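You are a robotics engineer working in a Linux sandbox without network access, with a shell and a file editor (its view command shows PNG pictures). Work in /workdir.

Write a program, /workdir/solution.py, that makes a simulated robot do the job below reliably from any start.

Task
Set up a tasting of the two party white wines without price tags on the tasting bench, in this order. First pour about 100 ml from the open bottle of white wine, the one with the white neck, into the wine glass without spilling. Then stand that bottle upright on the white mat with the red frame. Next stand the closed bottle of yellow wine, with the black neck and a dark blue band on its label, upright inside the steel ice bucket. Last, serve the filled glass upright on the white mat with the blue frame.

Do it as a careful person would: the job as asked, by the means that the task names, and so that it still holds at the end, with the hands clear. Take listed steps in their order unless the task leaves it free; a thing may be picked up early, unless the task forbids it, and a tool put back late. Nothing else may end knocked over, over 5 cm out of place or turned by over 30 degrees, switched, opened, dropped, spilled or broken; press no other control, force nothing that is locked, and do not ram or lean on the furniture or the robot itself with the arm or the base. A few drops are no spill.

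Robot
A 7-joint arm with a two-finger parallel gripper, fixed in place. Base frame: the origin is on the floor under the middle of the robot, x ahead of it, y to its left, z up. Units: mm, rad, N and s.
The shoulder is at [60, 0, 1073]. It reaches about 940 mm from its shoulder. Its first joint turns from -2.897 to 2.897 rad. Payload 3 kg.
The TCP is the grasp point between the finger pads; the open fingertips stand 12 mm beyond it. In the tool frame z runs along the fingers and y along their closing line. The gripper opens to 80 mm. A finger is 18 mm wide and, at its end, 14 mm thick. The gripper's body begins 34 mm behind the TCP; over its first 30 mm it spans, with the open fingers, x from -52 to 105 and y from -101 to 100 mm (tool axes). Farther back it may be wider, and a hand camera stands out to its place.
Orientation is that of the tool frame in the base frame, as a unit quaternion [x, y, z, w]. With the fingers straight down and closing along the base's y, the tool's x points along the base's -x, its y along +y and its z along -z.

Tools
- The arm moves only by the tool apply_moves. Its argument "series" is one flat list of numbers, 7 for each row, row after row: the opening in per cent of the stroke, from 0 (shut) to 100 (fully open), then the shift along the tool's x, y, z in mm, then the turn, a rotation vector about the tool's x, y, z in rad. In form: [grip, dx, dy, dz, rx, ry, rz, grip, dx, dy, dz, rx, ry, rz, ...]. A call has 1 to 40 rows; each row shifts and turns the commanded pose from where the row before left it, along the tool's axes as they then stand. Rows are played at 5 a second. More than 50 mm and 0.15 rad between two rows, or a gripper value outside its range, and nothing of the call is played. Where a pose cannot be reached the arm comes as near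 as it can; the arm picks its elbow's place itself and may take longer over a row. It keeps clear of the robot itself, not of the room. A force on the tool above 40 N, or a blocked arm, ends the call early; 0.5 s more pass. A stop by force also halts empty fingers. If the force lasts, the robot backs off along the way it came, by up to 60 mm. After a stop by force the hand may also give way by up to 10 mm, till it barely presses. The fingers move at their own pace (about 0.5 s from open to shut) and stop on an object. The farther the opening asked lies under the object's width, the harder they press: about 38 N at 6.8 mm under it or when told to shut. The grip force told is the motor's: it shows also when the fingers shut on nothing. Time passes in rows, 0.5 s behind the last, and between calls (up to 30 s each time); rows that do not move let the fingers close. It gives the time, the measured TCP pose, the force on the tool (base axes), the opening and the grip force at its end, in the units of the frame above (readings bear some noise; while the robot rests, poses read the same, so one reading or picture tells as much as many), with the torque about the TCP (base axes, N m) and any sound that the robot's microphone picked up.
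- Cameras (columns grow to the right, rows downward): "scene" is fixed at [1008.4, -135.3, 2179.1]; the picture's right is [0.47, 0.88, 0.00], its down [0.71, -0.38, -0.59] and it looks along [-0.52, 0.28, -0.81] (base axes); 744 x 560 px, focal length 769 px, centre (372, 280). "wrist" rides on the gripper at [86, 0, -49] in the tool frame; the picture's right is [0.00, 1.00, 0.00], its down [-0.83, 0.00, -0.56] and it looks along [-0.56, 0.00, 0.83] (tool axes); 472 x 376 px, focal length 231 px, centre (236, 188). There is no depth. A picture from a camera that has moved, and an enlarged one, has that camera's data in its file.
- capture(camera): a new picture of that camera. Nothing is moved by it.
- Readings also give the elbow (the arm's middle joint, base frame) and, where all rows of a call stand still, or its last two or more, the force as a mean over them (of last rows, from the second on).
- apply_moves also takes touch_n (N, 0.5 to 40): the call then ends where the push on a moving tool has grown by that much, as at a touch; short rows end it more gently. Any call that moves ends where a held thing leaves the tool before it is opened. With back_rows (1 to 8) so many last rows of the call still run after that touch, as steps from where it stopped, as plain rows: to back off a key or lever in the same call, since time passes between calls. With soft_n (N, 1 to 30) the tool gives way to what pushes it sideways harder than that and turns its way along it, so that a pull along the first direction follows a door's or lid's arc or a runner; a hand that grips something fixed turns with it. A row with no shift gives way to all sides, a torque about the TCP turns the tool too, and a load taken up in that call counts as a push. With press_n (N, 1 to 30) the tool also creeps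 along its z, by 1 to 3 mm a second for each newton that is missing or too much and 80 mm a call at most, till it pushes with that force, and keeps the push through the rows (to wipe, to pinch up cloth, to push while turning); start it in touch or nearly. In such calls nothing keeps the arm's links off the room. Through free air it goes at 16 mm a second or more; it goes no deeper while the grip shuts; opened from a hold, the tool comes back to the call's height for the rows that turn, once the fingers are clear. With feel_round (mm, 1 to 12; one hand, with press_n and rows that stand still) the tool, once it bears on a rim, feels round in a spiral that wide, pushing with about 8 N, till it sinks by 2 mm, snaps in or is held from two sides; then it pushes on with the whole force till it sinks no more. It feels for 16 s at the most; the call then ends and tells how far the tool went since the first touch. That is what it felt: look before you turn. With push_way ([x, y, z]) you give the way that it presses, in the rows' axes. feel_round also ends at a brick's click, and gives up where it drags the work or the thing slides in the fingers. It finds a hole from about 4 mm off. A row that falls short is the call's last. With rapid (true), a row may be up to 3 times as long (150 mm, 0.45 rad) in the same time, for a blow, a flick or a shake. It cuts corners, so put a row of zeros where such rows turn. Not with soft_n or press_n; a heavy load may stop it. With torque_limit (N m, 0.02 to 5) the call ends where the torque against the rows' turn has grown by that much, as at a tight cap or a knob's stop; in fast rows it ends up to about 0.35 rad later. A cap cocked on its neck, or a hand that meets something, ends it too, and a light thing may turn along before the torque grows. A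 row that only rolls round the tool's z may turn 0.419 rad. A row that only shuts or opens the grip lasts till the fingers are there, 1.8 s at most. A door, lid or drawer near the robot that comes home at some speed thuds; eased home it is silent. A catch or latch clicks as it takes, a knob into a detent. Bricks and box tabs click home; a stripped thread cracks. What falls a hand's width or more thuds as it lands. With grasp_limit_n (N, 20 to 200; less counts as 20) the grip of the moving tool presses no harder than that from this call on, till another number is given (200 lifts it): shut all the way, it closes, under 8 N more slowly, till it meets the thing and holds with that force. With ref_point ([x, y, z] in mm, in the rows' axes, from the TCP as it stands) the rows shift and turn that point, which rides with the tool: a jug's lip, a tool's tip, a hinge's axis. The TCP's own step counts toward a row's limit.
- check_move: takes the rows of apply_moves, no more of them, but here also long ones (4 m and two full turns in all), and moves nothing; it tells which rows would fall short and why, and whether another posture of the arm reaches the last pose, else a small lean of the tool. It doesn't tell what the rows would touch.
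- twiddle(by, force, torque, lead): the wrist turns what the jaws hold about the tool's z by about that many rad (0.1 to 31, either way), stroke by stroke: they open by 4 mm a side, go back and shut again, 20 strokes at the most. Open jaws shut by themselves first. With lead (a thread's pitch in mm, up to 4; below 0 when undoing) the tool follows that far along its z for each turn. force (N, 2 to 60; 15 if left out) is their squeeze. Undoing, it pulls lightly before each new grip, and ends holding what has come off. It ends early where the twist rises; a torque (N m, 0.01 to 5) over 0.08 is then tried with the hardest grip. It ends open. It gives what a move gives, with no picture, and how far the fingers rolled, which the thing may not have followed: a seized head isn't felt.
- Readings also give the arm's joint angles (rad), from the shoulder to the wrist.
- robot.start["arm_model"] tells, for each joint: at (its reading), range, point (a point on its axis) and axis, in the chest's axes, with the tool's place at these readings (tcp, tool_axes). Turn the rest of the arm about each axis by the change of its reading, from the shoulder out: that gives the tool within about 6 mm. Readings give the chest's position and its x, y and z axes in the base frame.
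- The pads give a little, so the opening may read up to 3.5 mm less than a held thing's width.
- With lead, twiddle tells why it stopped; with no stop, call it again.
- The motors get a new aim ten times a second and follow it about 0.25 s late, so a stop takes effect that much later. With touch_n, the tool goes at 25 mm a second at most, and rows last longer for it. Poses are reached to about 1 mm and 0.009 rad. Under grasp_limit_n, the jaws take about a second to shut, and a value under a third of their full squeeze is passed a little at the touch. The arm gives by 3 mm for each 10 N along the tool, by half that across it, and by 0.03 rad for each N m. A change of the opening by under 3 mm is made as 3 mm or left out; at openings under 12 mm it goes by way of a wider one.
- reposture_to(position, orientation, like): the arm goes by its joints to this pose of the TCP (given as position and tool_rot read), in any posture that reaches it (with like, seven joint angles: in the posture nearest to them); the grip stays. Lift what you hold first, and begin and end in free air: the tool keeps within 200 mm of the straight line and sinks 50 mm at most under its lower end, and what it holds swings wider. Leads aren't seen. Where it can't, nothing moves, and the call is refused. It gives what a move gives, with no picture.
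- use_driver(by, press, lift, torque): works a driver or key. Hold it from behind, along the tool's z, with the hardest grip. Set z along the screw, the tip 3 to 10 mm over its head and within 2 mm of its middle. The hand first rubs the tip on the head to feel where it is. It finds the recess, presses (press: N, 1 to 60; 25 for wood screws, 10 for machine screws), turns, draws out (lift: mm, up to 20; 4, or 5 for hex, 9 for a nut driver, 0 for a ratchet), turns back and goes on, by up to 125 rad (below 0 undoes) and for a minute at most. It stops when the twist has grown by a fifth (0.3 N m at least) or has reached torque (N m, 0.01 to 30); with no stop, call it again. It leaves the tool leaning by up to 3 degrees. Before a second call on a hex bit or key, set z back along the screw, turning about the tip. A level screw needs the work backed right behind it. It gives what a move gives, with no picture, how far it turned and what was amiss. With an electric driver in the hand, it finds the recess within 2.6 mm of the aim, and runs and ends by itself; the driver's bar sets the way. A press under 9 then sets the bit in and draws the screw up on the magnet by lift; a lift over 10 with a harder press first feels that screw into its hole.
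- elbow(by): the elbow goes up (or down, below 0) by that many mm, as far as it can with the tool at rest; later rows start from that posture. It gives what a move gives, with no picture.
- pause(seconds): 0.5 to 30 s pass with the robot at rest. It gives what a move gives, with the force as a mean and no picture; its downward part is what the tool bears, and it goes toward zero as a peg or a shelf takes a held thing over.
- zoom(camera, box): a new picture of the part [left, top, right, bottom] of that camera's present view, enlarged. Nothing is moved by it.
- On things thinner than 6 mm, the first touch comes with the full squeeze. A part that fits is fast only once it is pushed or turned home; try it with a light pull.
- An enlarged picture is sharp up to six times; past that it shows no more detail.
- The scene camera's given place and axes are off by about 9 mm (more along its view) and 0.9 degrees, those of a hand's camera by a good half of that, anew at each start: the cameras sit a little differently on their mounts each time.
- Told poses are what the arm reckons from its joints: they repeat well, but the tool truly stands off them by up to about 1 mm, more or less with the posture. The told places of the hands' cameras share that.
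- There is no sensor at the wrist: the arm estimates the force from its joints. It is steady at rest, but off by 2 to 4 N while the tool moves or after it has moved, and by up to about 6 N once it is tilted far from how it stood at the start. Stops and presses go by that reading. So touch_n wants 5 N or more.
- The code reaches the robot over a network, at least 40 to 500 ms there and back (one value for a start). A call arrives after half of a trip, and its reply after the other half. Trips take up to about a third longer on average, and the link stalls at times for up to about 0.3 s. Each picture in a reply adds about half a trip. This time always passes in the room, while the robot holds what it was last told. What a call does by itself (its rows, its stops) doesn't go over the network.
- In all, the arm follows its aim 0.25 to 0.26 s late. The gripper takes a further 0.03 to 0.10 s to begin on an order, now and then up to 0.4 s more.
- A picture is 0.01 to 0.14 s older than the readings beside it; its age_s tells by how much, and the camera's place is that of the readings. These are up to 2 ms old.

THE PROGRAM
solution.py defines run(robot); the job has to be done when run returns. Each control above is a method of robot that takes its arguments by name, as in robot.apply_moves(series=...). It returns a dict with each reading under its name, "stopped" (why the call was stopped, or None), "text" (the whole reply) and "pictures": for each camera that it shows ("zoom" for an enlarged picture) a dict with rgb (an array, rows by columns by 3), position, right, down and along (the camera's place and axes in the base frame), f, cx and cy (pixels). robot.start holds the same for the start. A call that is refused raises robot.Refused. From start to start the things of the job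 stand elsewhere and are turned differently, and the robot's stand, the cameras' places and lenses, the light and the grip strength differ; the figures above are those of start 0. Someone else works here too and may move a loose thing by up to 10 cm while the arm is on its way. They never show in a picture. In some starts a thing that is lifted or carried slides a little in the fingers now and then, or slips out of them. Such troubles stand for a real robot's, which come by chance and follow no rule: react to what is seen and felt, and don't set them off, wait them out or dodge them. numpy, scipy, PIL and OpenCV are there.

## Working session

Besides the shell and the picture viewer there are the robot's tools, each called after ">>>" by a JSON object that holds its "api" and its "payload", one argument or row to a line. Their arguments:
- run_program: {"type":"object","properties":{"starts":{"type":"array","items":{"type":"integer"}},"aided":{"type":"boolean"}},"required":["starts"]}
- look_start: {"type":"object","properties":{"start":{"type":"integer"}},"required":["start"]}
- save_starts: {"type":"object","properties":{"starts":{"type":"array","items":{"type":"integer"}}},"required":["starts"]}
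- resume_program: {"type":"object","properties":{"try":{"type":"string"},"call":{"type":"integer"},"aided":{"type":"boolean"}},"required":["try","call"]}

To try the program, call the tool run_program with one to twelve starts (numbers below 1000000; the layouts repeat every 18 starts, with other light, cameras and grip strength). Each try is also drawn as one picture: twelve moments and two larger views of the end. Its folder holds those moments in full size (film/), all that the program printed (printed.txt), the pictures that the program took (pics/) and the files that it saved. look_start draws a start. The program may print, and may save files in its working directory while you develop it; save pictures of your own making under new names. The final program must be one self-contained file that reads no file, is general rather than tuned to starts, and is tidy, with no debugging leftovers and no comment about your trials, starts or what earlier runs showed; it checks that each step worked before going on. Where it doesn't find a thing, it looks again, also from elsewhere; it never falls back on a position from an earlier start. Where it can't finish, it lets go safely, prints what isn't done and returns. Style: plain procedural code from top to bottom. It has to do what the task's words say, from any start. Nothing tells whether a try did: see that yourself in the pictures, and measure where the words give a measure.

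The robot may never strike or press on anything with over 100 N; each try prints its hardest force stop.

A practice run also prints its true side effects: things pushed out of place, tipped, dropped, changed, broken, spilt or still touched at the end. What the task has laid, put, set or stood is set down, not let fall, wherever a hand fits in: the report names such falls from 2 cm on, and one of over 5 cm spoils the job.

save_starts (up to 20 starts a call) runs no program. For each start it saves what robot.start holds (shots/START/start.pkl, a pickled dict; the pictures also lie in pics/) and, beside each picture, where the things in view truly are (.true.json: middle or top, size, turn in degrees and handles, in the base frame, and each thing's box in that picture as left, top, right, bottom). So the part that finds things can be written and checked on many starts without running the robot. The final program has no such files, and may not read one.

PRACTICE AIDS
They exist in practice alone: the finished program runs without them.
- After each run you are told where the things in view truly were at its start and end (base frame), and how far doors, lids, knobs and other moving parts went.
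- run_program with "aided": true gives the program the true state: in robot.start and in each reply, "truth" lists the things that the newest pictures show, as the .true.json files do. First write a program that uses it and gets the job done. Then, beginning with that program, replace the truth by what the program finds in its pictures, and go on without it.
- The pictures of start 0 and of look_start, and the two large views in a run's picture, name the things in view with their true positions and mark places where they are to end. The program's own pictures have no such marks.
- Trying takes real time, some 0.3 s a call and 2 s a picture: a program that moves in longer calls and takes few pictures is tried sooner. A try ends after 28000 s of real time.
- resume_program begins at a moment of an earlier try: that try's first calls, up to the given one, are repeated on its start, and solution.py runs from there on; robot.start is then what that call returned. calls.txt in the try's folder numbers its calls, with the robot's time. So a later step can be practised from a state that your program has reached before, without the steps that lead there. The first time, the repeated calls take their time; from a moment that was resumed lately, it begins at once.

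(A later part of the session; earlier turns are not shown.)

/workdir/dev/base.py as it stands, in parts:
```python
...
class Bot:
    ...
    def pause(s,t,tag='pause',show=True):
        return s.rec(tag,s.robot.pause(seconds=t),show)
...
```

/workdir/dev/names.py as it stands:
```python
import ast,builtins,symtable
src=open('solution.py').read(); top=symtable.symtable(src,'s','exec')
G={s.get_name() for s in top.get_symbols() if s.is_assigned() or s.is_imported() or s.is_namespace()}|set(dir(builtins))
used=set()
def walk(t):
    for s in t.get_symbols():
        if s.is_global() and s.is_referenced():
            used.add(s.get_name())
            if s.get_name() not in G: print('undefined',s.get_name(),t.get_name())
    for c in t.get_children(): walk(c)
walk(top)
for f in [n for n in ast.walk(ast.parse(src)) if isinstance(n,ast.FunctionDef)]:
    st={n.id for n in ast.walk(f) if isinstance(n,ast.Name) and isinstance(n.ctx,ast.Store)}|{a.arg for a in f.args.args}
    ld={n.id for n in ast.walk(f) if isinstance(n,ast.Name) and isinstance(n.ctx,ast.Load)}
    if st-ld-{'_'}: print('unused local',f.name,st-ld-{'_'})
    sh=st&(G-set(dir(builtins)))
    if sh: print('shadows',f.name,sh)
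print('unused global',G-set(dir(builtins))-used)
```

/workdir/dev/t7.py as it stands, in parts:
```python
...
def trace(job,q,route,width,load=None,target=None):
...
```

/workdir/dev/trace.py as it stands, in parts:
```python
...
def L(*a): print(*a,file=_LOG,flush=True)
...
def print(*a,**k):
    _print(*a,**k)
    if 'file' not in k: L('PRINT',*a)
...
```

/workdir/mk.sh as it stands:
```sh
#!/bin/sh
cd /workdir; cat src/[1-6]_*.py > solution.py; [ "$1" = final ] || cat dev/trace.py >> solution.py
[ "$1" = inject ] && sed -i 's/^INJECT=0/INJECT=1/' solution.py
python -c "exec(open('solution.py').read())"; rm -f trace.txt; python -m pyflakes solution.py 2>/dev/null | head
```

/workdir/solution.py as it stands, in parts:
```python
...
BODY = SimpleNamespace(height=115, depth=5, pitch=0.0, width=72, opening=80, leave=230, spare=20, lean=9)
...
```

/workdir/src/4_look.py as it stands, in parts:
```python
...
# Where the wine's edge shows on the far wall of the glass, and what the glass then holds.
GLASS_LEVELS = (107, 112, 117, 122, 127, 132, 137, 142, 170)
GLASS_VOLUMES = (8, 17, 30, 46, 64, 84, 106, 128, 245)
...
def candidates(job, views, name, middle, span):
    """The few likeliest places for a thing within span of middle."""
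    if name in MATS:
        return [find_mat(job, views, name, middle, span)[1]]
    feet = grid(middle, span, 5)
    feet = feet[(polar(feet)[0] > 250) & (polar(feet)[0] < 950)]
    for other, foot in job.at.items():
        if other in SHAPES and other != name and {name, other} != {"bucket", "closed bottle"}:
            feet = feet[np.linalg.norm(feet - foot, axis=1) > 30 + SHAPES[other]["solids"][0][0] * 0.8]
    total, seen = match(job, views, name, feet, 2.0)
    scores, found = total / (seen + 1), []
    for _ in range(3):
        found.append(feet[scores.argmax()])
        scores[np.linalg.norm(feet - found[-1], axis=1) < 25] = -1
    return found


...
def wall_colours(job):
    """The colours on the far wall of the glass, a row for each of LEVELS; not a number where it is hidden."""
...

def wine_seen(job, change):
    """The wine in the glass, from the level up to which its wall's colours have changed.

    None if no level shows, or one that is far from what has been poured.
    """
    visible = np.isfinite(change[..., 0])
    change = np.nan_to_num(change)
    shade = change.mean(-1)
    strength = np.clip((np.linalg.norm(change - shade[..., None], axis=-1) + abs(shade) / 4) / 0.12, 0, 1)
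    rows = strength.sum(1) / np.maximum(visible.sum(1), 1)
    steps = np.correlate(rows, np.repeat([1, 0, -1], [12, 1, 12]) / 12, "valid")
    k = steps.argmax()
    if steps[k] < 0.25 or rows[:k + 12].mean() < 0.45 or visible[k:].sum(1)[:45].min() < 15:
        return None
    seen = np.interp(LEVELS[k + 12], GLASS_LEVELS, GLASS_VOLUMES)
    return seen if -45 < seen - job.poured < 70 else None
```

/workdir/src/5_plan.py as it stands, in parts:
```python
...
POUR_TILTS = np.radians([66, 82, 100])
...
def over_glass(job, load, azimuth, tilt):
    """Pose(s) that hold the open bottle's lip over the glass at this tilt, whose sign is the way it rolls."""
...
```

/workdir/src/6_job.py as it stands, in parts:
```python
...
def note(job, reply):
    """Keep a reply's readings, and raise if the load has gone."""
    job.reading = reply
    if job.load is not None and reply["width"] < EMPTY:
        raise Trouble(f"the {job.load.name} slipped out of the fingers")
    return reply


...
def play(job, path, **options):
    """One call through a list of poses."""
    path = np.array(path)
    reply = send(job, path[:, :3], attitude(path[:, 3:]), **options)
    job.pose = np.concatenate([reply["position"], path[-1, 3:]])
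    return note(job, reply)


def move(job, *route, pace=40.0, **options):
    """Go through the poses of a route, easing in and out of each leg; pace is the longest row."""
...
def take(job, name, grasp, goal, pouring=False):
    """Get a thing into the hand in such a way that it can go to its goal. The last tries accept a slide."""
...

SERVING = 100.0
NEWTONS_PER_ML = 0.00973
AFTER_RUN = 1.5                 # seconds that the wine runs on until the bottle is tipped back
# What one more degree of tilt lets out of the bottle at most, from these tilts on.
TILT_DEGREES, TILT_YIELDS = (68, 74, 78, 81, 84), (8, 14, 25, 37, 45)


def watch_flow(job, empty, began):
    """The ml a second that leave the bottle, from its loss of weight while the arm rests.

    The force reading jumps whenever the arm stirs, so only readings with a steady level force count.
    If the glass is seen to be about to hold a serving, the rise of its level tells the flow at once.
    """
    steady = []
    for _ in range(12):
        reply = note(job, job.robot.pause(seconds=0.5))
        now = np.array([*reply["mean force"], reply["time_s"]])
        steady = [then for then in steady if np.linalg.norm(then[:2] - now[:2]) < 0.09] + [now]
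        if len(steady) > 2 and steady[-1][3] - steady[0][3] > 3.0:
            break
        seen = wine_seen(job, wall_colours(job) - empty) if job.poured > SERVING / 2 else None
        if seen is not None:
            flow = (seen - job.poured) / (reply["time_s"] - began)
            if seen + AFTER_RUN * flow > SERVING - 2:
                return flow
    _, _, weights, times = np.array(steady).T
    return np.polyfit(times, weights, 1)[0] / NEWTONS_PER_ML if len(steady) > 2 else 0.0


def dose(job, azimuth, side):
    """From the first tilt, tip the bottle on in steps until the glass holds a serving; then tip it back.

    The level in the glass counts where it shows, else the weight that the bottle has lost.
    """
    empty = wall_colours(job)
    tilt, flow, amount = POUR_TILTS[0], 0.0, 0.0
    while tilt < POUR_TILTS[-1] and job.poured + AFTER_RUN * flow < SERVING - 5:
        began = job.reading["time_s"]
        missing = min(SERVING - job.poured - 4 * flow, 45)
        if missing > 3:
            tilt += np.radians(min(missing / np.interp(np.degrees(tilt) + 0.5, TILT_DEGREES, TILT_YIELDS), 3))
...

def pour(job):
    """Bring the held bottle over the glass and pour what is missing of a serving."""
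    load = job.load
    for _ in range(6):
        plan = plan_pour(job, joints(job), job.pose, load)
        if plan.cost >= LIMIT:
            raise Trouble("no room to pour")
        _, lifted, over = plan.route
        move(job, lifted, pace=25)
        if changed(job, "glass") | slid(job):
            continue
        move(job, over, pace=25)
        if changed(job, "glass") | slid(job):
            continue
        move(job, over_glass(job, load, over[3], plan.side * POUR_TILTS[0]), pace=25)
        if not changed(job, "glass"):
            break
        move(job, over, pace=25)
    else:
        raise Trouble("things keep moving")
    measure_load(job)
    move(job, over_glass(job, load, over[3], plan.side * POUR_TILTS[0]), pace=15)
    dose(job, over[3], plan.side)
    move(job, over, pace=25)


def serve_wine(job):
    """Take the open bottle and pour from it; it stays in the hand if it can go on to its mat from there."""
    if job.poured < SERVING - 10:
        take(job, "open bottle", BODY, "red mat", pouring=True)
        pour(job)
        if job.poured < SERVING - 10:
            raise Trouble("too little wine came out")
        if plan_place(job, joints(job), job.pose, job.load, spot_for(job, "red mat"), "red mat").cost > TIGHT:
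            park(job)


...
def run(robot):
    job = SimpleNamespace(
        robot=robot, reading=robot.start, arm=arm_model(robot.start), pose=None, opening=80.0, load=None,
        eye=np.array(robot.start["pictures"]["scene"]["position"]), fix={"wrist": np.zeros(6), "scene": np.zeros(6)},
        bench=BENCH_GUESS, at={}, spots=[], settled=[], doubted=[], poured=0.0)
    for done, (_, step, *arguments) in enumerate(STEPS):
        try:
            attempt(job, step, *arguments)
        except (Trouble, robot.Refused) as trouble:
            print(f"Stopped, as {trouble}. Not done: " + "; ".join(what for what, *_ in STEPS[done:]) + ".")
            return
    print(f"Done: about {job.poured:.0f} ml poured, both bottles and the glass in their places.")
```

```bash
cd /workdir && python - <<'E'
p='src/6_job.py'
s=open(p).read()
a=s.index('SERVING = 100.0'); b=s.index('def pour(job):')
new='''SERVING = 100.0
ENOUGH = 91.0
NEWTONS_PER_ML = 0.00973
AFTER_RUN = 1.0                 # seconds that the wine runs on until the bottle is tipped back
# What one more degree of tilt lets out of the bottle at most, from these tilts on.
TILT_DEGREES, TILT_YIELDS = (68, 74, 78, 81, 84), (8, 14, 25, 37, 45)


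def watch_flow(job, began):
    """The ml a second that leave the bottle, from its loss of weight while the arm rests.

    The force reading jumps whenever the arm stirs, so only readings with a steady level force count.
    If the glass is seen to be about to hold a serving, the rise of its level tells the flow at once.
    """
    steady = []
    for _ in range(12):
        reply = note(job, job.robot.pause(seconds=0.5))
        now = np.array([*reply["mean force"], reply["time_s"]])
        steady = [then for then in steady if np.linalg.norm(then[:2] - now[:2]) < 0.09] + [now]
        if len(steady) > 2 and steady[-1][3] - steady[0][3] > 3.0:
            break
        seen = wine_seen(job, wall_colours(job)) if job.poured > SERVING / 2 else None
        if seen is not None:
            flow = (seen - job.poured) / (reply["time_s"] - began)
            if seen + AFTER_RUN * flow > SERVING:
                return flow
    _, _, weights, times = np.array(steady).T
    return np.polyfit(times, weights, 1)[0] / NEWTONS_PER_ML if len(steady) > 2 else 0.0


def dose(job, azimuth, side):
    """Tip the bottle on in steps until the glass holds a serving; then tip it back and look at the level again.

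    The level in the glass counts where it shows, else the weight that the bottle has lost.
    """
    move(job, over_glass(job, job.load, azimuth, side * job.tilt), pace=15)
    if not job.poured:
        job.empty = wall_colours(job)
    flow, amount = 0.0, 0.0
    while job.tilt < POUR_TILTS[-1] and job.poured + AFTER_RUN * flow < SERVING - 4:
        began = job.reading["time_s"]
        missing = min(SERVING - job.poured - 4 * flow, 45)
        if missing > 3:
            job.tilt += np.radians(min(missing / np.interp(np.degrees(job.tilt) + 0.5, TILT_DEGREES, TILT_YIELDS), 3))
            play(job, [over_glass(job, job.load, azimuth, side * job.tilt)])
        trickle, flow = max(amount, 0), watch_flow(job, began)
        amount = flow * (job.reading["time_s"] - began)
        if job.poured or flow > 2.0:
            job.poured += amount if job.poured else amount + trickle
        colours = wall_colours(job)
        job.poured = wine_seen(job, colours) or job.poured
        if not job.poured:
            job.empty = colours
    job.poured += AFTER_RUN * max(flow, 0)
    play(job, [over_glass(job, job.load, azimuth, side * angle) for angle in job.tilt - np.radians([4, 8, 12, 15])])
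    note(job, job.robot.pause(seconds=1.5))
    job.poured = wine_seen(job, wall_colours(job)) or job.poured
    job.tilt -= np.radians(0.3)


'''
s=s[:a]+new+s[b:]
old='''    move(job, over_glass(job, load, over[3], plan.side * POUR_TILTS[0]), pace=15)
    dose(job, over[3], plan.side)
'''
assert old in s
s=s.replace(old,'''    for _ in range(3):
        if job.poured < ENOUGH:
            dose(job, over[3], plan.side)
''')
s=s.replace('job.poured < SERVING - 10','job.poured < ENOUGH')
s=s.replace('''doubted=[], poured=0.0)''','''doubted=[], poured=0.0, tilt=POUR_TILTS[0], empty=None)''')
open(p,'w').write(s)
p='src/4_look.py'
s=open(p).read()
old=s[s.index('def wine_seen'):s.index('    shade = change.mean')]
s=s.replace(old,'''def wine_seen(job, colours):
    """The wine in the glass, from the level up to which its wall's colours differ from those when it was empty.

    None if no level shows, or one that is far from what has been poured.
    """
    change = colours - job.empty
    visible = np.isfinite(change[..., 0])
    change = np.nan_to_num(change)
''')
open(p,'w').write(s)
E
grep -n "ENOUGH\|job.tilt\b" src/6_job.py | cut -c1-140; sed -n 80,120p dev/trace.py; cat dev/sm.sh
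```

```text
319:ENOUGH = 91.0
353:    move(job, over_glass(job, job.load, azimuth, side * job.tilt), pace=15)
357:    while job.tilt < POUR_TILTS[-1] and job.poured + AFTER_RUN * flow < SERVING - 4:
361:            job.tilt += np.radians(min(missing / np.interp(np.degrees(job.tilt) + 0.5, TILT_DEGREES, TILT_YIELDS), 3))
362:            play(job, [over_glass(job, job.load, azimuth, side * job.tilt)])
372:    play(job, [over_glass(job, job.load, azimuth, side * angle) for angle in job.tilt - np.radians([4, 8, 12, 15])])
375:    job.tilt -= np.radians(0.3)
400:        if job.poured < ENOUGH:
407:    if job.poured < ENOUGH:
410:        if job.poured < ENOUGH:
                L('INJECT',name,job.at[name],'->',p); job.at[name]=p; return
    def _inj(fname,what):
        f=globals()[fname]
        def g(job,*a,**k):
            rng=_D.setdefault('rng',np.random.default_rng(int(job.robot.start['pictures']['scene']['rgb'].sum())))
            n=what(job,a); key=(fname,n)
            if n and key not in _D:
                _D[key]=1
                if rng.random()<.35: _shift(job,n)
                elif fname!='take' and rng.random()<.12 and job.pose[2]<job.bench+job.load.grasp.height+10 and job.load.name!='glass':
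                    L('INJECT drop'); l=job.load; job.load=None; set_fingers(job,l.grasp.opening); move(job,backed(job.pose,60),pace=14); move(job,at_height(job.pose,job.bench+325)); move(job,backed(job.pose,-60),pace=14); job.load=l; set_fingers(job,0.)
            return f(job,*a,**k)
        globals()[fname]=g
    _inj('take',lambda job,a:a[0]); _inj('put',lambda job,a:a and a[0]); _inj('pour',lambda job,a:'glass')
STEPS=tuple((w,globals()[f.__name__],*a) for w,f,*a in STEPS)
_run=run
def run(robot):
    t=_t.time()
    try: _run(_Rob(robot))
    except Exception: L(_tb.format_exc()); print(_tb.format_exc()[-300:])
    job=_D['job']; L('poured %.0f'%job.poured,'real %.0fs'%(_t.time()-t))
    L('real',{k:(v[0],round(v[1])) for k,v in _D['rt'].items()},'cpu %.0f'%_t.process_time())
    _pk.dump(_D['views'],open('views.pkl','wb'))
#!/bin/sh
# summary of pours
for d in runs/$1_start*; do echo -n "${d##*start}: "; awk '/flow tilt/{t=$3;r=$7} /^   seen/{ if ($4!=0 || $2!="None") printf "%.1f/%s/%s/%s ",t,r,$4,$2}' $d/trace.txt | sed 's/None/-/g'; echo; done
```

```bash
cd /workdir && python - <<'E'
p='src/6_job.py'
s=open(p).read()
s=s.replace('''    move(job, over_glass(job, job.load, azimuth, side * job.tilt), pace=15)
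    if not job.poured:''','''    move(job, over_glass(job, job.load, azimuth, side * job.tilt), pace=8)
    if not job.poured:''')
s=s.replace('''    job.poured += AFTER_RUN * max(flow, 0)
''','')
s=s.replace('''    job.poured = wine_seen(job, wall_colours(job)) or job.poured
    job.tilt -= np.radians(0.3)
''','''    job.poured = max(job.poured, wine_seen(job, wall_colours(job)) or job.poured + AFTER_RUN * flow)
    job.tilt -= np.radians(0.3)     # so that topping up begins gently
''')
s=s.replace("ENOUGH = 91.0\n","ENOUGH = 92.0                   # a glass that holds less is topped up\n")
open(p,'w').write(s)
p='dev/trace.py'
s=open(p).read()
s=s.replace("STEPS=tuple(","""TOPUP=0
if TOPUP:
    _dose=dose
    def dose(job,*a):
        global SERVING
        SERVING=100. if job.poured else 82.
        _dose(job,*a); SERVING=100.; L('DOSE END',job.poured); print('dose end %.0f'%job.poured)
STEPS=tuple(""")
open(p,'w').write(s)
E
./mk.sh; sed -i 's/^TOPUP=0/TOPUP=1/' solution.py; sed -n '/^def dose/,/^def serve_wine/p' solution.py | head -62; awk 'length>120' src/*.py
```

```text
def dose(job, azimuth, side):
    """Tip the bottle on in steps until the glass holds a serving; then tip it back and look at the level again.

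    The level in the glass counts where it shows, else the weight that the bottle has lost.
    """
    move(job, over_glass(job, job.load, azimuth, side * job.tilt), pace=8)
    if not job.poured:
        job.empty = wall_colours(job)
    flow, amount = 0.0, 0.0
    while job.tilt < POUR_TILTS[-1] and job.poured + AFTER_RUN * flow < SERVING - 4:
        began = job.reading["time_s"]
        missing = min(SERVING - job.poured - 4 * flow, 45)
        if missing > 3:
            job.tilt += np.radians(min(missing / np.interp(np.degrees(job.tilt) + 0.5, TILT_DEGREES, TILT_YIELDS), 3))
            play(job, [over_glass(job, job.load, azimuth, side * job.tilt)])
        trickle, flow = max(amount, 0), watch_flow(job, began)
        amount = flow * (job.reading["time_s"] - began)
        if job.poured or flow > 2.0:
            job.poured += amount if job.poured else amount + trickle
        colours = wall_colours(job)
        job.poured = wine_seen(job, colours) or job.poured
        if not job.poured:
            job.empty = colours
    play(job, [over_glass(job, job.load, azimuth, side * angle) for angle in job.tilt - np.radians([4, 8, 12, 15])])
    note(job, job.robot.pause(seconds=1.5))
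    job.poured = max(job.poured, wine_seen(job, wall_colours(job)) or job.poured + AFTER_RUN * flow)
    job.tilt -= np.radians(0.3)     # so that topping up begins gently


def pour(job):
    """Bring the held bottle over the glass and pour what is missing of a serving."""
    load = job.load
    for _ in range(6):
        plan = plan_pour(job, joints(job), job.pose, load)
        if plan.cost >= LIMIT:
            raise Trouble("no room to pour")
        _, lifted, over = plan.route
        move(job, lifted, pace=25)
        if changed(job, "glass") | slid(job):
            continue
        move(job, over, pace=25)
        if changed(job, "glass") | slid(job):
            continue
        move(job, over_glass(job, load, over[3], plan.side * POUR_TILTS[0]), pace=25)
        if not changed(job, "glass"):
            break
        move(job, over, pace=25)
    else:
        raise Trouble("things keep moving")
    measure_load(job)
    for _ in range(3):
        if job.poured < ENOUGH:
            dose(job, over[3], plan.side)
    move(job, over, pace=25)


def serve_wine(job):
```

>>> {"api": "run_program", "payload": {
  "starts": [117,113,119,121,103,106],
  "aided": true
}}

```text
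start 117: the program ran to its end; ended at 299 s after 303 calls; force stops 0; side effects: none; picture: runs/027_start117/film.png
truly, at the start (base frame, mm): white wine bottle middle [216.0, 532.0, 1076.0], turned 96.0 degrees; wine glass middle [329.0, 459.0, 1032.0], turned 145.0 degrees; beer mat middle [409.0, 659.0, 931.0], turned 154.0 degrees; white wine bottle middle [495.0, 197.0, 1078.0], turned -74.0 degrees; beer mat middle [305.0, 327.0, 931.0], turned 131.0 degrees
truly, at the end (base frame, mm): white wine bottle middle [410.0, 661.0, 1078.0], turned 77.0 degrees; wine glass middle [305.0, 331.0, 1034.0], turned 116.0 degrees; beer mat middle [409.0, 659.0, 931.0], turned 154.0 degrees; white wine bottle middle [657.0, 339.0, 1082.0], turned -41.0 degrees; beer mat middle [305.0, 327.0, 931.0], turned 131.0 degrees
truly, parts that move: ice bucket handle turns from 93 (shut) to -93 (open) degrees: 93 at the start, 93 to 93 on the way, 93 at the end; kitchen scale tare button slides from 0 (shut) to 2 (open) mm: -0 at the start, -0 to -0 on the way, -0 at the end
dose end 80
dose end 97
Done: about 97 ml poured, both bottles and the glass in their places.

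start 113: the program ran to its end; ended at 308 s after 306 calls; force stops 0; side effects: none; picture: runs/027_start113/film.png
truly, at the start (base frame, mm): white wine bottle middle [227.0, 592.0, 1076.0], turned -12.0 degrees; wine glass middle [383.0, 553.0, 1032.0], turned -136.0 degrees; beer mat middle [403.0, 711.0, 931.0], turned 125.0 degrees; white wine bottle middle [538.0, 197.0, 1078.0], turned -134.0 degrees; beer mat middle [443.0, 443.0, 931.0], turned -5.0 degrees
truly, at the end (base frame, mm): white wine bottle middle [401.0, 711.0, 1078.0], turned -39.0 degrees; wine glass middle [443.0, 441.0, 1034.0], turned -162.0 degrees; beer mat middle [403.0, 711.0, 931.0], turned 125.0 degrees; white wine bottle middle [647.0, 394.0, 1082.0], turned -100.0 degrees; beer mat middle [443.0, 443.0, 931.0], turned -5.0 degrees
truly, parts that move: ice bucket handle turns from 93 (shut) to -93 (open) degrees: 93 at the start, 93 to 93 on the way, 93 at the end
dose end 88
dose end 97
Done: about 97 ml poured, both bottles and the glass in their places.

start 119: the program ran to its end; ended at 421 s after 297 calls; force stops 0; side effects: none; picture: runs/027_start119/film.png
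truly, at the start (base frame, mm): white wine bottle middle [604.0, 240.0, 1076.0], turned 114.0 degrees; wine glass middle [508.0, 131.0, 1032.0], turned 169.0 degrees; beer mat middle [705.0, 310.0, 931.0], turned -85.0 degrees; white wine bottle middle [496.0, -295.0, 1078.0], turned -14.0 degrees; beer mat middle [560.0, -49.0, 931.0], turned 75.0 degrees
truly, at the end (base frame, mm): white wine bottle middle [704.0, 312.0, 1078.0], turned 143.0 degrees; wine glass middle [561.0, -50.0, 1034.0], turned 162.0 degrees; beer mat middle [705.0, 310.0, 931.0], turned -85.0 degrees; white wine bottle middle [753.0, -192.0, 1082.0], turned 20.0 degrees; beer mat middle [560.0, -49.0, 931.0], turned 75.0 degrees
truly, parts that move: ice bucket handle turns from 93 (shut) to -93 (open) degrees: 93 at the start, 93 to 93 on the way, 93 at the end; kitchen scale tare button slides from 0 (shut) to 2 (open) mm: -0 at the start, -0 to -0 on the way, -0 at the end
dose end 82
dose end 97
Done: about 97 ml poured, both bottles and the glass in their places.

start 121: the program ran to its end; ended at 346 s after 327 calls; force stops 0; side effects: none; picture: runs/027_start121/film.png
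truly, at the start (base frame, mm): white wine bottle middle [81.0, 571.0, 1076.0], turned 25.0 degrees; wine glass middle [426.0, 493.0, 1032.0], turned -75.0 degrees; beer mat middle [352.0, 636.0, 931.0], turned 51.0 degrees; white wine bottle middle [607.0, 91.0, 1078.0], turned -8.0 degrees; ice bucket top [573.0, 319.0, 934.0], turned 135.0 degrees; beer mat middle [378.0, 280.0, 931.0], turned -41.0 degrees
truly, at the end (base frame, mm): white wine bottle middle [351.0, 637.0, 1078.0], turned 26.0 degrees; wine glass middle [376.0, 282.0, 1034.0], turned -151.0 degrees; beer mat middle [352.0, 636.0, 931.0], turned 51.0 degrees; white wine bottle middle [574.0, 320.0, 1082.0], turned -8.0 degrees; beer mat middle [378.0, 280.0, 931.0], turned -41.0 degrees
truly, parts that move: ice bucket handle turns from 93 (shut) to -93 (open) degrees: 93 at the start, 93 to 93 on the way, 93 at the end; kitchen scale tare button slides from 0 (shut) to 2 (open) mm: -0 at the start, -0 to -0 on the way, -0 at the end
Setback: the open bottle slid in the fingers.
dose end 88
dose end 97
Done: about 97 ml poured, both bottles and the glass in their places.

start 103: the program ran to its end; ended at 340 s after 284 calls; force stops 0; side effects: none; picture: runs/027_start103/film.png
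truly, at the start (base frame, mm): white wine bottle middle [81.0, 571.0, 1076.0], turned 25.0 degrees; wine glass middle [426.0, 493.0, 1032.0], turned -76.0 degrees; beer mat middle [352.0, 636.0, 931.0], turned 51.0 degrees; white wine bottle middle [607.0, 91.0, 1078.0], turned -8.0 degrees; beer mat middle [378.0, 280.0, 931.0], turned -41.0 degrees
truly, at the end (base frame, mm): white wine bottle middle [351.0, 636.0, 1078.0], turned 41.0 degrees; wine glass middle [377.0, 285.0, 1034.0], turned -147.0 degrees; beer mat middle [352.0, 636.0, 931.0], turned 51.0 degrees; white wine bottle middle [575.0, 322.0, 1082.0], turned -9.0 degrees; beer mat middle [378.0, 280.0, 931.0], turned -41.0 degrees
truly, parts that move: ice bucket handle turns from 93 (shut) to -93 (open) degrees: 93 at the start, 93 to 93 on the way, 93 at the end; kitchen scale tare button slides from 0 (shut) to 2 (open) mm: -0 at the start, -0 to -0 on the way, -0 at the end
dose end 80
dose end 99
Done: about 99 ml poured, both bottles and the glass in their places.

start 106: the program ran to its end; ended at 307 s after 293 calls; force stops 0; side effects: none; picture: runs/027_start106/film.png
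truly, at the start (base frame, mm): white wine bottle middle [112.0, 608.0, 1076.0], turned -93.0 degrees; wine glass middle [246.0, 512.0, 1032.0], turned -35.0 degrees; beer mat middle [250.0, 720.0, 931.0], turned -30.0 degrees; white wine bottle middle [494.0, 242.0, 1078.0], turned 116.0 degrees; beer mat middle [356.0, 296.0, 931.0], turned 33.0 degrees
truly, at the end (base frame, mm): white wine bottle middle [251.0, 720.0, 1078.0], turned -100.0 degrees; wine glass middle [355.0, 296.0, 1034.0], turned -93.0 degrees; beer mat middle [250.0, 720.0, 931.0], turned -30.0 degrees; white wine bottle middle [605.0, 402.0, 1082.0], turned 131.0 degrees; beer mat middle [356.0, 296.0, 931.0], turned 33.0 degrees
truly, parts that move: ice bucket handle turns from 93 (shut) to -93 (open) degrees: 93 at the start, 93 to 93 on the way, 93 at the end; kitchen scale tare button slides from 0 (shut) to 2 (open) mm: -0 at the start, -0 to -0 on the way, -0 at the end
dose end 78
dose end 99
Done: about 99 ml poured, both bottles and the glass in their places.
```

```bash
cd /workdir && sh dev/sm.sh 027 | rev | cut -c1-330 | rev; python dev/lv3.py 027_start117:329,459,409,659,305,327 027_start113:383,553,403,711,443,443 027_start119:508,131,705,310,560,-49 027_start121:426,493,352,636,378,280 027_start103:426,493,352,636,378,280 027_start106:246,512,250,720,356,296; grep -h -E "RECHECK" runs/027_*/trace.txt | sort | uniq -c
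```

```text
027_start121 9 0.17 330_zoom.json [ 0.9 -0.9 -0. ] 0.45
027_start119 10 0.09 307_zoom.json [-2.1  0.5  0.1] 0.28
027_start113 6 0.16 307_zoom.json [0.3 1.2 0. ] 0.36
027_start117 10 0.1 303_zoom.json [-0.8  1.  -0. ] 0.42
027_start103 12 0.14 289_zoom.json [5.4 3.4 0. ] 0.35
027_start106 11 0.09 296_zoom.json [ 2.  -1.1 -0. ] 0.33
      6    RECHECK blue mat None
      2    RECHECK bucket None
     10    RECHECK glass None
      3    RECHECK red mat Nonebash: rev: command not found
bash: rev: command not found
```

View /workdir/pics/a.png

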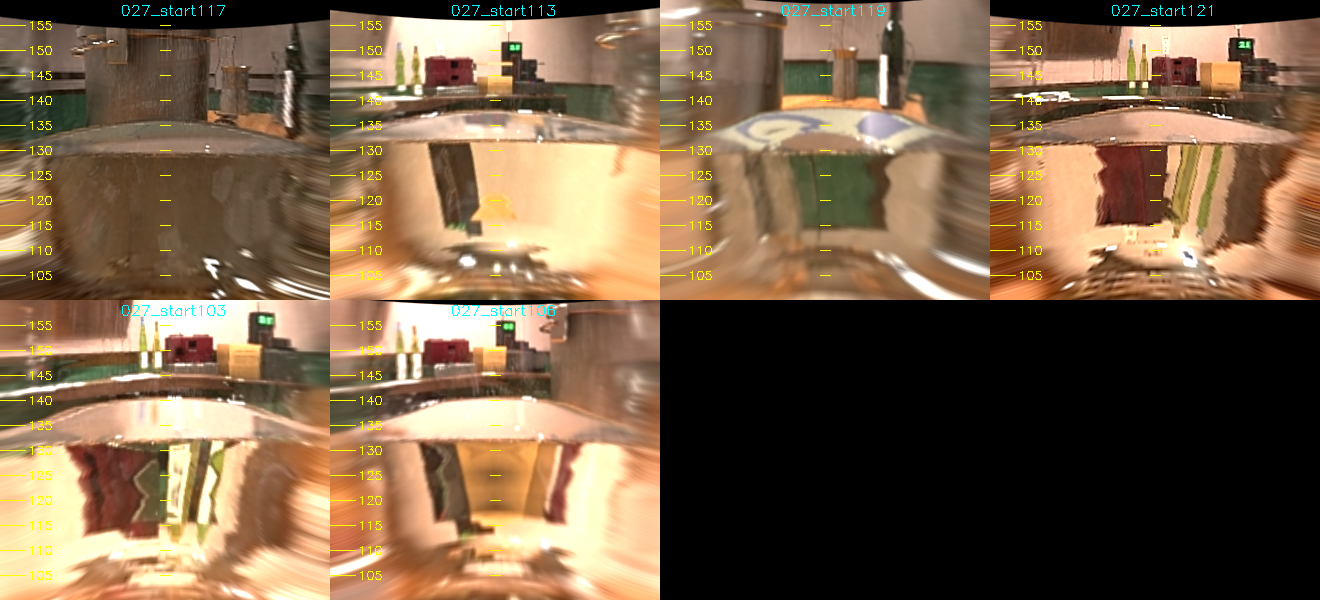

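```bash
cd /workdir; sh dev/sm.sh 027 | python -c "
import sys
for l in sys.stdin: print(l[:5],l[-300:].strip())"; ls dev
```

```text
103:  103: -84.0/4.54/32.4/16.1 -85.0/2.57/31.5/36.4 -85.8/6.55/75.1/74.0 -85.8/6.55/74.0/80.0 -85.8/6.55/80.0/97.2 -86.0/8.19/97.2/99.4 -86.0/8.19/99.4/99.4
106:  4.0/5.23/46.6/47.8 84.0/5.23/47.8/58.6 84.0/5.23/47.8/68.0 84.0/5.23/47.8/72.0 84.3/4.27/73.4/76.0 84.3/4.27/76.0/78.0 84.3/4.27/78.0/86.2 84.3/4.27/78.0/88.4 84.3/4.27/78.0/90.6 84.5/1.26/85.5/92.8 84.5/1.26/92.8/95.0 84.5/1.26/92.8/97.2 84.5/1.26/92.8/99.4 84.5/1.69/99.4/99.4 84.5/1.69/99.4/92.8
113:  19.6 -85.0/3.07/34.9/58.6 -85.0/3.07/58.6/60.4 -85.0/3.07/58.6/64.0 -85.0/3.07/58.6/68.0 -85.2/1.55/67.1/68.0 -85.2/1.55/68.0/70.0 -85.2/1.55/68.0/74.0 -85.2/1.55/68.0/78.0 -85.2/1.55/68.0/84.0 -85.4/2.96/84.0/88.4 -85.4/2.96/88.4/88.4 -85.4/2.96/88.4/97.2 -85.4/4.89/97.2/97.2 -85.4/4.89/97.2/90.6
117:  117: -81.9/-0.66/0.0/8.0 -83.0/6.40/42.6/38.0 -83.4/1.18/44.0/44.4 -83.4/1.18/44.4/58.6 -83.4/1.18/44.4/68.0 -83.4/1.18/44.4/76.0 -84.2/7.18/76.0/78.0 -84.2/7.18/78.0/80.0 -84.2/7.18/80.0/92.8 -84.2/7.18/80.0/95.0 -84.2/7.18/80.0/97.2 -84.3/4.10/97.2/97.2 -84.3/4.10/97.2/90.6
119:  119: 83.0/0.59/0.0/8.9 84.0/4.40/41.1/38.0 84.6/3.45/63.2/60.4 84.6/3.45/60.4/70.0 84.6/3.45/60.4/72.0 84.8/1.75/73.0/76.0 84.8/1.75/76.0/76.0 84.8/1.75/76.0/80.0 84.8/0.77/80.6/82.0 84.8/0.77/82.0/82.0 84.8/0.77/82.0/92.8 84.8/0.77/82.0/97.2 84.9/3.38/97.2/97.2 84.9/3.38/97.2/90.6
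121:  121: -83.0/8.30/50.4/28.7 -83.5/2.57/42.6/49.6 -83.5/2.57/49.6/55.0 -83.5/2.57/49.6/60.4 -83.5/2.57/49.6/60.4 -84.0/1.58/58.3/66.0 -84.0/1.58/66.0/76.0 -84.0/1.58/66.0/76.0 -84.0/1.58/66.0/80.0 -84.2/3.11/80.0/86.2 -84.2/3.11/86.2/88.4 -84.2/3.11/88.4/97.2 -84.1/4.89/97.2/97.2 -84.1/4.89/97.2/90.6
base.py
c1.py
c2.py
cal18.pkl
cal19.pkl
cal20.pkl
cal21.pkl
cal22.pkl
cal23.pkl
cal24.pkl
cal25.pkl
cal26.pkl
cal27.pkl
cal28.pkl
cal29.pkl
cal30.pkl
cal31.pkl
cal32.pkl
cal33.pkl
cal34.pkl
cal35.pkl
final_v1.py
g1.py
gr.py
h1.py
k1.py
layouts.py
lv.py
lv2.py
lv3.py
lv4.py
lv5.py
mc.py
ml.py
mls.py
mont.py
mv.sh
names.py
ov.py
p1.py
p2.py
p3.py
p4.py
p5.py
p6.py
p7.py
p8.py
p9.py
r026.txt
sm.sh
st.py
t1.py
t10.py
t2.py
t3.py
t4.py
t5.py
t6.py
t7.py
t8.py
t9.py
trace.py
vw.py
x007.npy
```

```bash
cd /workdir && python - <<'E'
p='src/6_job.py'
s=open(p).read()
s=s.replace("ENOUGH = 92.0                   # a glass that holds less is topped up\n","ENOUGH = 93.0                   # a glass that holds less is topped up\nTOO_LITTLE = 85.0\n")
old=s[s.index("    note(job, job.robot.pause(seconds=1.5))"):s.index("    job.tilt -= np.radians(0.3)")]
s=s.replace(old,'''    note(job, job.robot.pause(seconds=3.0))
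    job.poured = max(job.poured - 10, wine_seen(job, wall_colours(job)) or job.poured + AFTER_RUN * flow)
''')
s=s.replace("then tip it back and look at the level again.","then tip it back and let the wine settle.")
s=s.replace('''    if job.poured < ENOUGH:
        take(job, "open bottle", BODY, "red mat", pouring=True)
        pour(job)
        if job.poured < ENOUGH:''','''    if job.poured < TOO_LITTLE:
        take(job, "open bottle", BODY, "red mat", pouring=True)
        pour(job)
        if job.poured < TOO_LITTLE:''')
open(p,'w').write(s)
p='src/4_look.py'
s=open(p).read()
s=s.replace("GLASS_LEVELS = (107, 112, 117, 122, 127, 132, 137, 142, 170)","GLASS_LEVELS = (108, 113, 118, 123, 128, 133, 138, 143, 171)")
open(p,'w').write(s)
E
./mk.sh final; python dev/names.py | grep -v shadows; awk 'length>120' solution.py; diff dev/final_v1.py solution.py | grep -c '^[<>]'; grep -n "TOO_LITTLE\|ENOUGH\|GLASS_LEVELS =" solution.py; cp solution.py dev/final_v2.py
```

```text
unused global {'run'}
55
412:GLASS_LEVELS = (108, 113, 118, 123, 128, 133, 138, 143, 171)
1103:ENOUGH = 93.0                   # a glass that holds less is topped up
1104:TOO_LITTLE = 85.0
1184:        if job.poured < ENOUGH:
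1191:    if job.poured < TOO_LITTLE:
1194:        if job.poured < TOO_LITTLE:
```

>>> {"api": "run_program", "payload": {
  "starts": [124,125,126,127,128,129,130,131,132,133,134,135]
}}

```text
start 124: the program ran to its end; ended at 284 s after 270 calls; force stops 0; side effects: none; picture: runs/028_start124/film.png
truly, at the start (base frame, mm): white wine bottle middle [112.0, 608.0, 1076.0], turned -93.0 degrees; wine glass middle [246.0, 512.0, 1032.0], turned -35.0 degrees; beer mat middle [250.0, 720.0, 931.0], turned -30.0 degrees; white wine bottle middle [494.0, 242.0, 1078.0], turned 116.0 degrees; beer mat middle [356.0, 296.0, 931.0], turned 33.0 degrees
truly, at the end (base frame, mm): white wine bottle middle [254.0, 721.0, 1078.0], turned -89.0 degrees; wine glass middle [355.0, 294.0, 1034.0], turned -97.0 degrees; beer mat middle [250.0, 720.0, 931.0], turned -30.0 degrees; white wine bottle middle [609.0, 401.0, 1082.0], turned 130.0 degrees; beer mat middle [356.0, 296.0, 931.0], turned 33.0 degrees
truly, parts that move: ice bucket handle turns from 93 (shut) to -93 (open) degrees: 93 at the start, 93 to 93 on the way, 93 at the end; kitchen scale tare button slides from 0 (shut) to 2 (open) mm: -0 at the start, -0 to -0 on the way, -0 at the end
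Done: about 99 ml poured, both bottles and the glass in their places.

start 125: the program ran to its end; ended at 105 s after 114 calls; force stops 5, the hardest at 64 N; side effects: house white is still touched; picture: runs/028_start125/film.png
truly, at the start (base frame, mm): white wine bottle middle [176.0, 715.0, 1076.0], turned -177.0 degrees; wine glass middle [147.0, 533.0, 1032.0], turned -51.0 degrees; beer mat middle [299.0, 670.0, 931.0], turned -43.0 degrees; white wine bottle middle [339.0, 218.0, 1078.0], turned -96.0 degrees; ice bucket top [491.0, 372.0, 934.0], turned 135.0 degrees; beer mat middle [215.0, 393.0, 931.0], turned -89.0 degrees
truly, at the end (base frame, mm): white wine bottle middle [173.0, 717.0, 1076.0], turned -175.0 degrees; wine glass middle [147.0, 533.0, 1032.0], turned -51.0 degrees; beer mat middle [299.0, 670.0, 931.0], turned -43.0 degrees; white wine bottle middle [339.0, 218.0, 1078.0], turned -96.0 degrees; ice bucket top [491.0, 372.0, 934.0], turned 135.0 degrees; beer mat middle [215.0, 393.0, 931.0], turned -89.0 degrees; screw cap middle [208.0, 810.0, 939.0], turned 135.0 degrees; marker pen middle [293.0, 839.0, 939.0], turned 160.0 degrees; ink pad middle [432.0, 615.0, 938.0], turned 135.0 degrees; rubber stamp middle [533.0, 570.0, 969.0], turned 145.0 degrees
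truly, parts that move: ice bucket handle turns from 93 (shut) to -93 (open) degrees: 93 at the start, 93 to 93 on the way, 93 at the end
Setback: the open bottle slid in the fingers.
Setback: a move ended early: stopped in row 4: the force on the tool passed its limit at 46 N (the readings are from after the stop); the commanded pose is now the measured one.
Setback: a move ended early: stopped in row 15: the force on the tool passed its limit at 45 N (the readings are from after the stop); the commanded pose is now the measured one.
Setback: a move ended early: stopped in row 15: the force on the tool passed its limit at 46 N (the readings are from after the stop); the commanded pose is now the measured one.
Setback: a move ended early: stopped in row 15: the force on the tool passed its limit at 62 N (the readings are from after the stop); the commanded pose is now the measured one.
Stopped, as a move ended early: stopped in row 15: the force on the tool passed its limit at 64 N (the readings are from after the stop); the commanded pose is now the measured one. Not done: pour the wine; stand the open bottle on the red mat; stand the closed bottle in the bucket; serve the glass on the blue mat.

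start 126: the program ran to its end; ended at 517 s after 318 calls; force stops 0; side effects: none; picture: runs/028_start126/film.png
truly, at the start (base frame, mm): white wine bottle middle [187.0, 559.0, 1076.0], turned 136.0 degrees; wine glass middle [385.0, 479.0, 1032.0], turned -102.0 degrees; beer mat middle [295.0, 374.0, 931.0], turned 57.0 degrees; white wine bottle middle [576.0, 80.0, 1078.0], turned -80.0 degrees; beer mat middle [426.0, 245.0, 931.0], turned -83.0 degrees
truly, at the end (base frame, mm): white wine bottle middle [296.0, 372.0, 1078.0], turned 102.0 degrees; wine glass middle [425.0, 245.0, 1034.0], turned -96.0 degrees; beer mat middle [295.0, 374.0, 931.0], turned 57.0 degrees; white wine bottle middle [639.0, 309.0, 1082.0], turned -38.0 degrees; beer mat middle [426.0, 245.0, 931.0], turned -83.0 degrees
truly, parts that move: ice bucket handle turns from 93 (shut) to -93 (open) degrees: 93 at the start, 93 to 93 on the way, 93 at the end
Done: about 97 ml poured, both bottles and the glass in their places.

start 127: the program ran to its end; ended at 307 s after 252 calls; force stops 0; side effects: none; picture: runs/028_start127/film.png
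truly, at the start (base frame, mm): white wine bottle middle [84.0, 521.0, 1076.0], turned 136.0 degrees; wine glass middle [329.0, 356.0, 1032.0], turned -169.0 degrees; beer mat middle [327.0, 602.0, 931.0], turned 15.0 degrees; white wine bottle middle [617.0, 62.0, 1078.0], turned -71.0 degrees; beer mat middle [467.0, 448.0, 931.0], turned 146.0 degrees
truly, at the end (base frame, mm): white wine bottle middle [328.0, 602.0, 1078.0], turned 136.0 degrees; wine glass middle [469.0, 448.0, 1034.0], turned -129.0 degrees; beer mat middle [327.0, 602.0, 931.0], turned 15.0 degrees; white wine bottle middle [620.0, 335.0, 1082.0], turned -38.0 degrees; beer mat middle [467.0, 448.0, 931.0], turned 146.0 degrees; ice bucket handle middle [667.0, 370.0, 1097.0], turned to 93.0 degrees (shut 93.0, open -93.0)
truly, parts that move: ice bucket handle turns from 93 (shut) to -93 (open) degrees: 93 at the start, 93 to 93 on the way, 93 at the end; kitchen scale tare button slides from 0 (shut) to 2 (open) mm: -0 at the start, -0 to -0 on the way, -0 at the end
Done: about 104 ml poured, both bottles and the glass in their places.

start 128: the program ran to its end; ended at 377 s after 325 calls; force stops 0; side effects: none; picture: runs/028_start128/film.png
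truly, at the start (base frame, mm): white wine bottle middle [132.0, 622.0, 1076.0], turned -115.0 degrees; wine glass middle [277.0, 600.0, 1032.0], turned -26.0 degrees; beer mat middle [350.0, 735.0, 931.0], turned 43.0 degrees; white wine bottle middle [451.0, 191.0, 1078.0], turned -165.0 degrees; ice bucket top [525.0, 386.0, 934.0], turned 57.0 degrees; beer mat middle [287.0, 335.0, 931.0], turned 127.0 degrees
truly, at the end (base frame, mm): white wine bottle middle [350.0, 737.0, 1078.0], turned -130.0 degrees; wine glass middle [287.0, 336.0, 1034.0], turned -85.0 degrees; beer mat middle [350.0, 735.0, 931.0], turned 43.0 degrees; white wine bottle middle [524.0, 391.0, 1082.0], turned -135.0 degrees; beer mat middle [287.0, 335.0, 931.0], turned 127.0 degrees; ice bucket handle middle [577.0, 350.0, 1097.0], turned to 93.0 degrees (shut 93.0, open -93.0)
truly, parts that move: ice bucket handle turns from 93 (shut) to -93 (open) degrees: 93 at the start, 93 to 93 on the way, 93 at the end; kitchen scale tare button slides from 0 (shut) to 2 (open) mm: -0 at the start, -0 to -0 on the way, -0 at the end
Done: about 97 ml poured, both bottles and the glass in their places.

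start 129: the program ran to its end; ended at 301 s after 285 calls; force stops 0; side effects: none; picture: runs/028_start129/film.png
truly, at the start (base frame, mm): white wine bottle middle [134.0, 476.0, 1076.0], turned -7.0 degrees; wine glass middle [257.0, 339.0, 1032.0], turned 30.0 degrees; beer mat middle [241.0, 535.0, 931.0], turned 20.0 degrees; white wine bottle middle [566.0, -1.0, 1078.0], turned 155.0 degrees; ice bucket top [641.0, 222.0, 934.0], turned 135.0 degrees; beer mat middle [374.0, 435.0, 931.0], turned 35.0 degrees
truly, at the end (base frame, mm): white wine bottle middle [248.0, 537.0, 1078.0], turned -17.0 degrees; wine glass middle [375.0, 435.0, 1034.0], turned 11.0 degrees; beer mat middle [241.0, 535.0, 931.0], turned 20.0 degrees; white wine bottle middle [644.0, 225.0, 1082.0], turned 176.0 degrees; beer mat middle [374.0, 435.0, 931.0], turned 35.0 degrees
truly, parts that move: ice bucket handle turns from 93 (shut) to -93 (open) degrees: 93 at the start, 93 to 93 on the way, 93 at the end; kitchen scale tare button slides from 0 (shut) to 2 (open) mm: -0 at the start, -0 to -0 on the way, -0 at the end
Done: about 95 ml poured, both bottles and the glass in their places.

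start 130: the program ran to its end; ended at 303 s after 287 calls; force stops 0; side effects: none; picture: runs/028_start130/film.png
truly, at the start (base frame, mm): white wine bottle middle [142.0, 448.0, 1076.0], turned 47.0 degrees; wine glass middle [398.0, 375.0, 1032.0], turned 23.0 degrees; beer mat middle [193.0, 547.0, 931.0], turned -81.0 degrees; white wine bottle middle [399.0, 173.0, 1078.0], turned -30.0 degrees; ice bucket top [568.0, 243.0, 934.0], turned 135.0 degrees; beer mat middle [219.0, 354.0, 931.0], turned -134.0 degrees
truly, at the end (base frame, mm): white wine bottle middle [194.0, 547.0, 1078.0], turned 66.0 degrees; wine glass middle [217.0, 354.0, 1034.0], turned 4.0 degrees; beer mat middle [193.0, 547.0, 931.0], turned -81.0 degrees; white wine bottle middle [566.0, 238.0, 1082.0], turned -9.0 degrees; beer mat middle [219.0, 354.0, 931.0], turned -134.0 degrees
truly, parts that move: ice bucket handle turns from 93 (shut) to -93 (open) degrees: 93 at the start, 93 to 93 on the way, 93 at the end; kitchen scale tare button slides from 0 (shut) to 2 (open) mm: -0 at the start, -0 to -0 on the way, -0 at the end
Done: about 102 ml poured, both bottles and the glass in their places.

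start 131: the program ran to its end; ended at 282 s after 275 calls; force stops 0; side effects: none; picture: runs/028_start131/film.png
truly, at the start (base frame, mm): white wine bottle middle [227.0, 592.0, 1076.0], turned -12.0 degrees; wine glass middle [383.0, 553.0, 1032.0], turned -136.0 degrees; beer mat middle [403.0, 711.0, 931.0], turned 125.0 degrees; white wine bottle middle [538.0, 197.0, 1078.0], turned -134.0 degrees; ice bucket top [648.0, 393.0, 934.0], turned 135.0 degrees; beer mat middle [443.0, 443.0, 931.0], turned -5.0 degrees
truly, at the end (base frame, mm): white wine bottle middle [404.0, 714.0, 1078.0], turned -22.0 degrees; wine glass middle [443.0, 444.0, 1034.0], turned -162.0 degrees; beer mat middle [403.0, 711.0, 931.0], turned 125.0 degrees; white wine bottle middle [651.0, 395.0, 1082.0], turned -100.0 degrees; beer mat middle [443.0, 443.0, 931.0], turned -5.0 degrees
truly, parts that move: ice bucket handle turns from 93 (shut) to -93 (open) degrees: 93 at the start, 93 to 93 on the way, 93 at the end
Done: about 95 ml poured, both bottles and the glass in their places.

start 132: the program ran to its end; ended at 281 s after 262 calls; force stops 0; side effects: none; picture: runs/028_start132/film.png
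truly, at the start (base frame, mm): white wine bottle middle [180.0, 520.0, 1076.0], turned -53.0 degrees; wine glass middle [334.0, 404.0, 1032.0], turned -117.0 degrees; beer mat middle [257.0, 689.0, 931.0], turned -43.0 degrees; white wine bottle middle [500.0, 228.0, 1078.0], turned -124.0 degrees; beer mat middle [414.0, 470.0, 931.0], turned -137.0 degrees
truly, at the end (base frame, mm): white wine bottle middle [257.0, 689.0, 1078.0], turned -17.0 degrees; wine glass middle [413.0, 471.0, 1034.0], turned -97.0 degrees; beer mat middle [257.0, 689.0, 931.0], turned -43.0 degrees; white wine bottle middle [651.0, 397.0, 1082.0], turned -96.0 degrees; beer mat middle [414.0, 470.0, 931.0], turned -137.0 degrees
truly, parts that move: ice bucket handle turns from 93 (shut) to -93 (open) degrees: 93 at the start, 93 to 93 on the way, 93 at the end
Done: about 97 ml poured, both bottles and the glass in their places.

start 133: the program ran to its end; ended at 360 s after 339 calls; force stops 1, the hardest at 47 N; side effects: spilled 10 ml or g; something was spilt; picture: runs/028_start133/film.png
truly, at the start (base frame, mm): white wine bottle middle [73.0, 573.0, 1076.0], turned 7.0 degrees; wine glass middle [425.0, 435.0, 1032.0], turned 47.0 degrees; beer mat middle [214.0, 643.0, 931.0], turned 18.0 degrees; white wine bottle middle [397.0, 167.0, 1078.0], turned 141.0 degrees; ice bucket top [532.0, 330.0, 934.0], turned 135.0 degrees; beer mat middle [315.0, 390.0, 931.0], turned -63.0 degrees
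truly, at the end (base frame, mm): white wine bottle middle [216.0, 644.0, 1078.0], turned 9.0 degrees; wine glass middle [315.0, 389.0, 1034.0], turned 29.0 degrees; beer mat middle [214.0, 643.0, 931.0], turned 18.0 degrees; white wine bottle middle [535.0, 328.0, 1082.0], turned -179.0 degrees; beer mat middle [315.0, 390.0, 931.0], turned -64.0 degrees
truly, parts that move: ice bucket handle turns from 93 (shut) to -93 (open) degrees: 93 at the start, 93 to 93 on the way, 93 at the end
Setback: a move ended early: stopped in row 1: the force on the tool passed its limit at 47 N (the readings are from after the stop); the commanded pose is now the measured one.
Setback: the open bottle slipped out of the fingers.
Done: about 99 ml poured, both bottles and the glass in their places.

start 134: the program ran to its end; ended at 20 s after 26 calls; force stops 0; side effects: none; picture: runs/028_start134/film.png
truly, at the start (base frame, mm): white wine bottle middle [47.0, 518.0, 1076.0], turned 153.0 degrees; wine glass middle [143.0, 595.0, 1032.0], turned 122.0 degrees; beer mat middle [274.0, 682.0, 931.0], turned -87.0 degrees; white wine bottle middle [308.0, 233.0, 1078.0], turned 131.0 degrees; ice bucket top [501.0, 362.0, 934.0], turned 135.0 degrees; beer mat middle [199.0, 375.0, 931.0], turned -48.0 degrees
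truly, at the end (base frame, mm): white wine bottle middle [47.0, 518.0, 1076.0], turned 153.0 degrees; wine glass middle [143.0, 595.0, 1032.0], turned 122.0 degrees; beer mat middle [274.0, 682.0, 931.0], turned -87.0 degrees; white wine bottle middle [308.0, 233.0, 1078.0], turned 131.0 degrees; ice bucket top [501.0, 362.0, 934.0], turned 135.0 degrees; beer mat middle [199.0, 375.0, 931.0], turned -48.0 degrees
Setback: the arm could not change its posture.
Setback: the arm could not change its posture.
Setback: the arm could not change its posture.
Setback: the arm could not change its posture.
Stopped, as the arm could not change its posture. Not done: find the things; pour the wine; stand the open bottle on the red mat; stand the closed bottle in the bucket; serve the glass on the blue mat.

start 135: the program ran to its end; ended at 402 s after 295 calls; force stops 0; side effects: none; picture: runs/028_start135/film.png
truly, at the start (base frame, mm): white wine bottle middle [216.0, 532.0, 1076.0], turned 96.0 degrees; wine glass middle [329.0, 459.0, 1032.0], turned 145.0 degrees; beer mat middle [409.0, 659.0, 931.0], turned 154.0 degrees; white wine bottle middle [495.0, 197.0, 1078.0], turned -74.0 degrees; ice bucket top [659.0, 334.0, 934.0], turned 135.0 degrees; beer mat middle [305.0, 327.0, 931.0], turned 131.0 degrees
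truly, at the end (base frame, mm): white wine bottle middle [407.0, 662.0, 1078.0], turned 78.0 degrees; wine glass middle [305.0, 327.0, 1034.0], turned 116.0 degrees; beer mat middle [409.0, 659.0, 931.0], turned 154.0 degrees; white wine bottle middle [659.0, 334.0, 1082.0], turned -40.0 degrees; beer mat middle [305.0, 327.0, 931.0], turned 131.0 degrees
truly, parts that move: ice bucket handle turns from 93 (shut) to -93 (open) degrees: 93 at the start, 93 to 93 on the way, 93 at the end; kitchen scale tare button slides from 0 (shut) to 2 (open) mm: -0 at the start, -0 to -0 on the way, -0 at the end
Done: about 102 ml poured, both bottles and the glass in their places.
```

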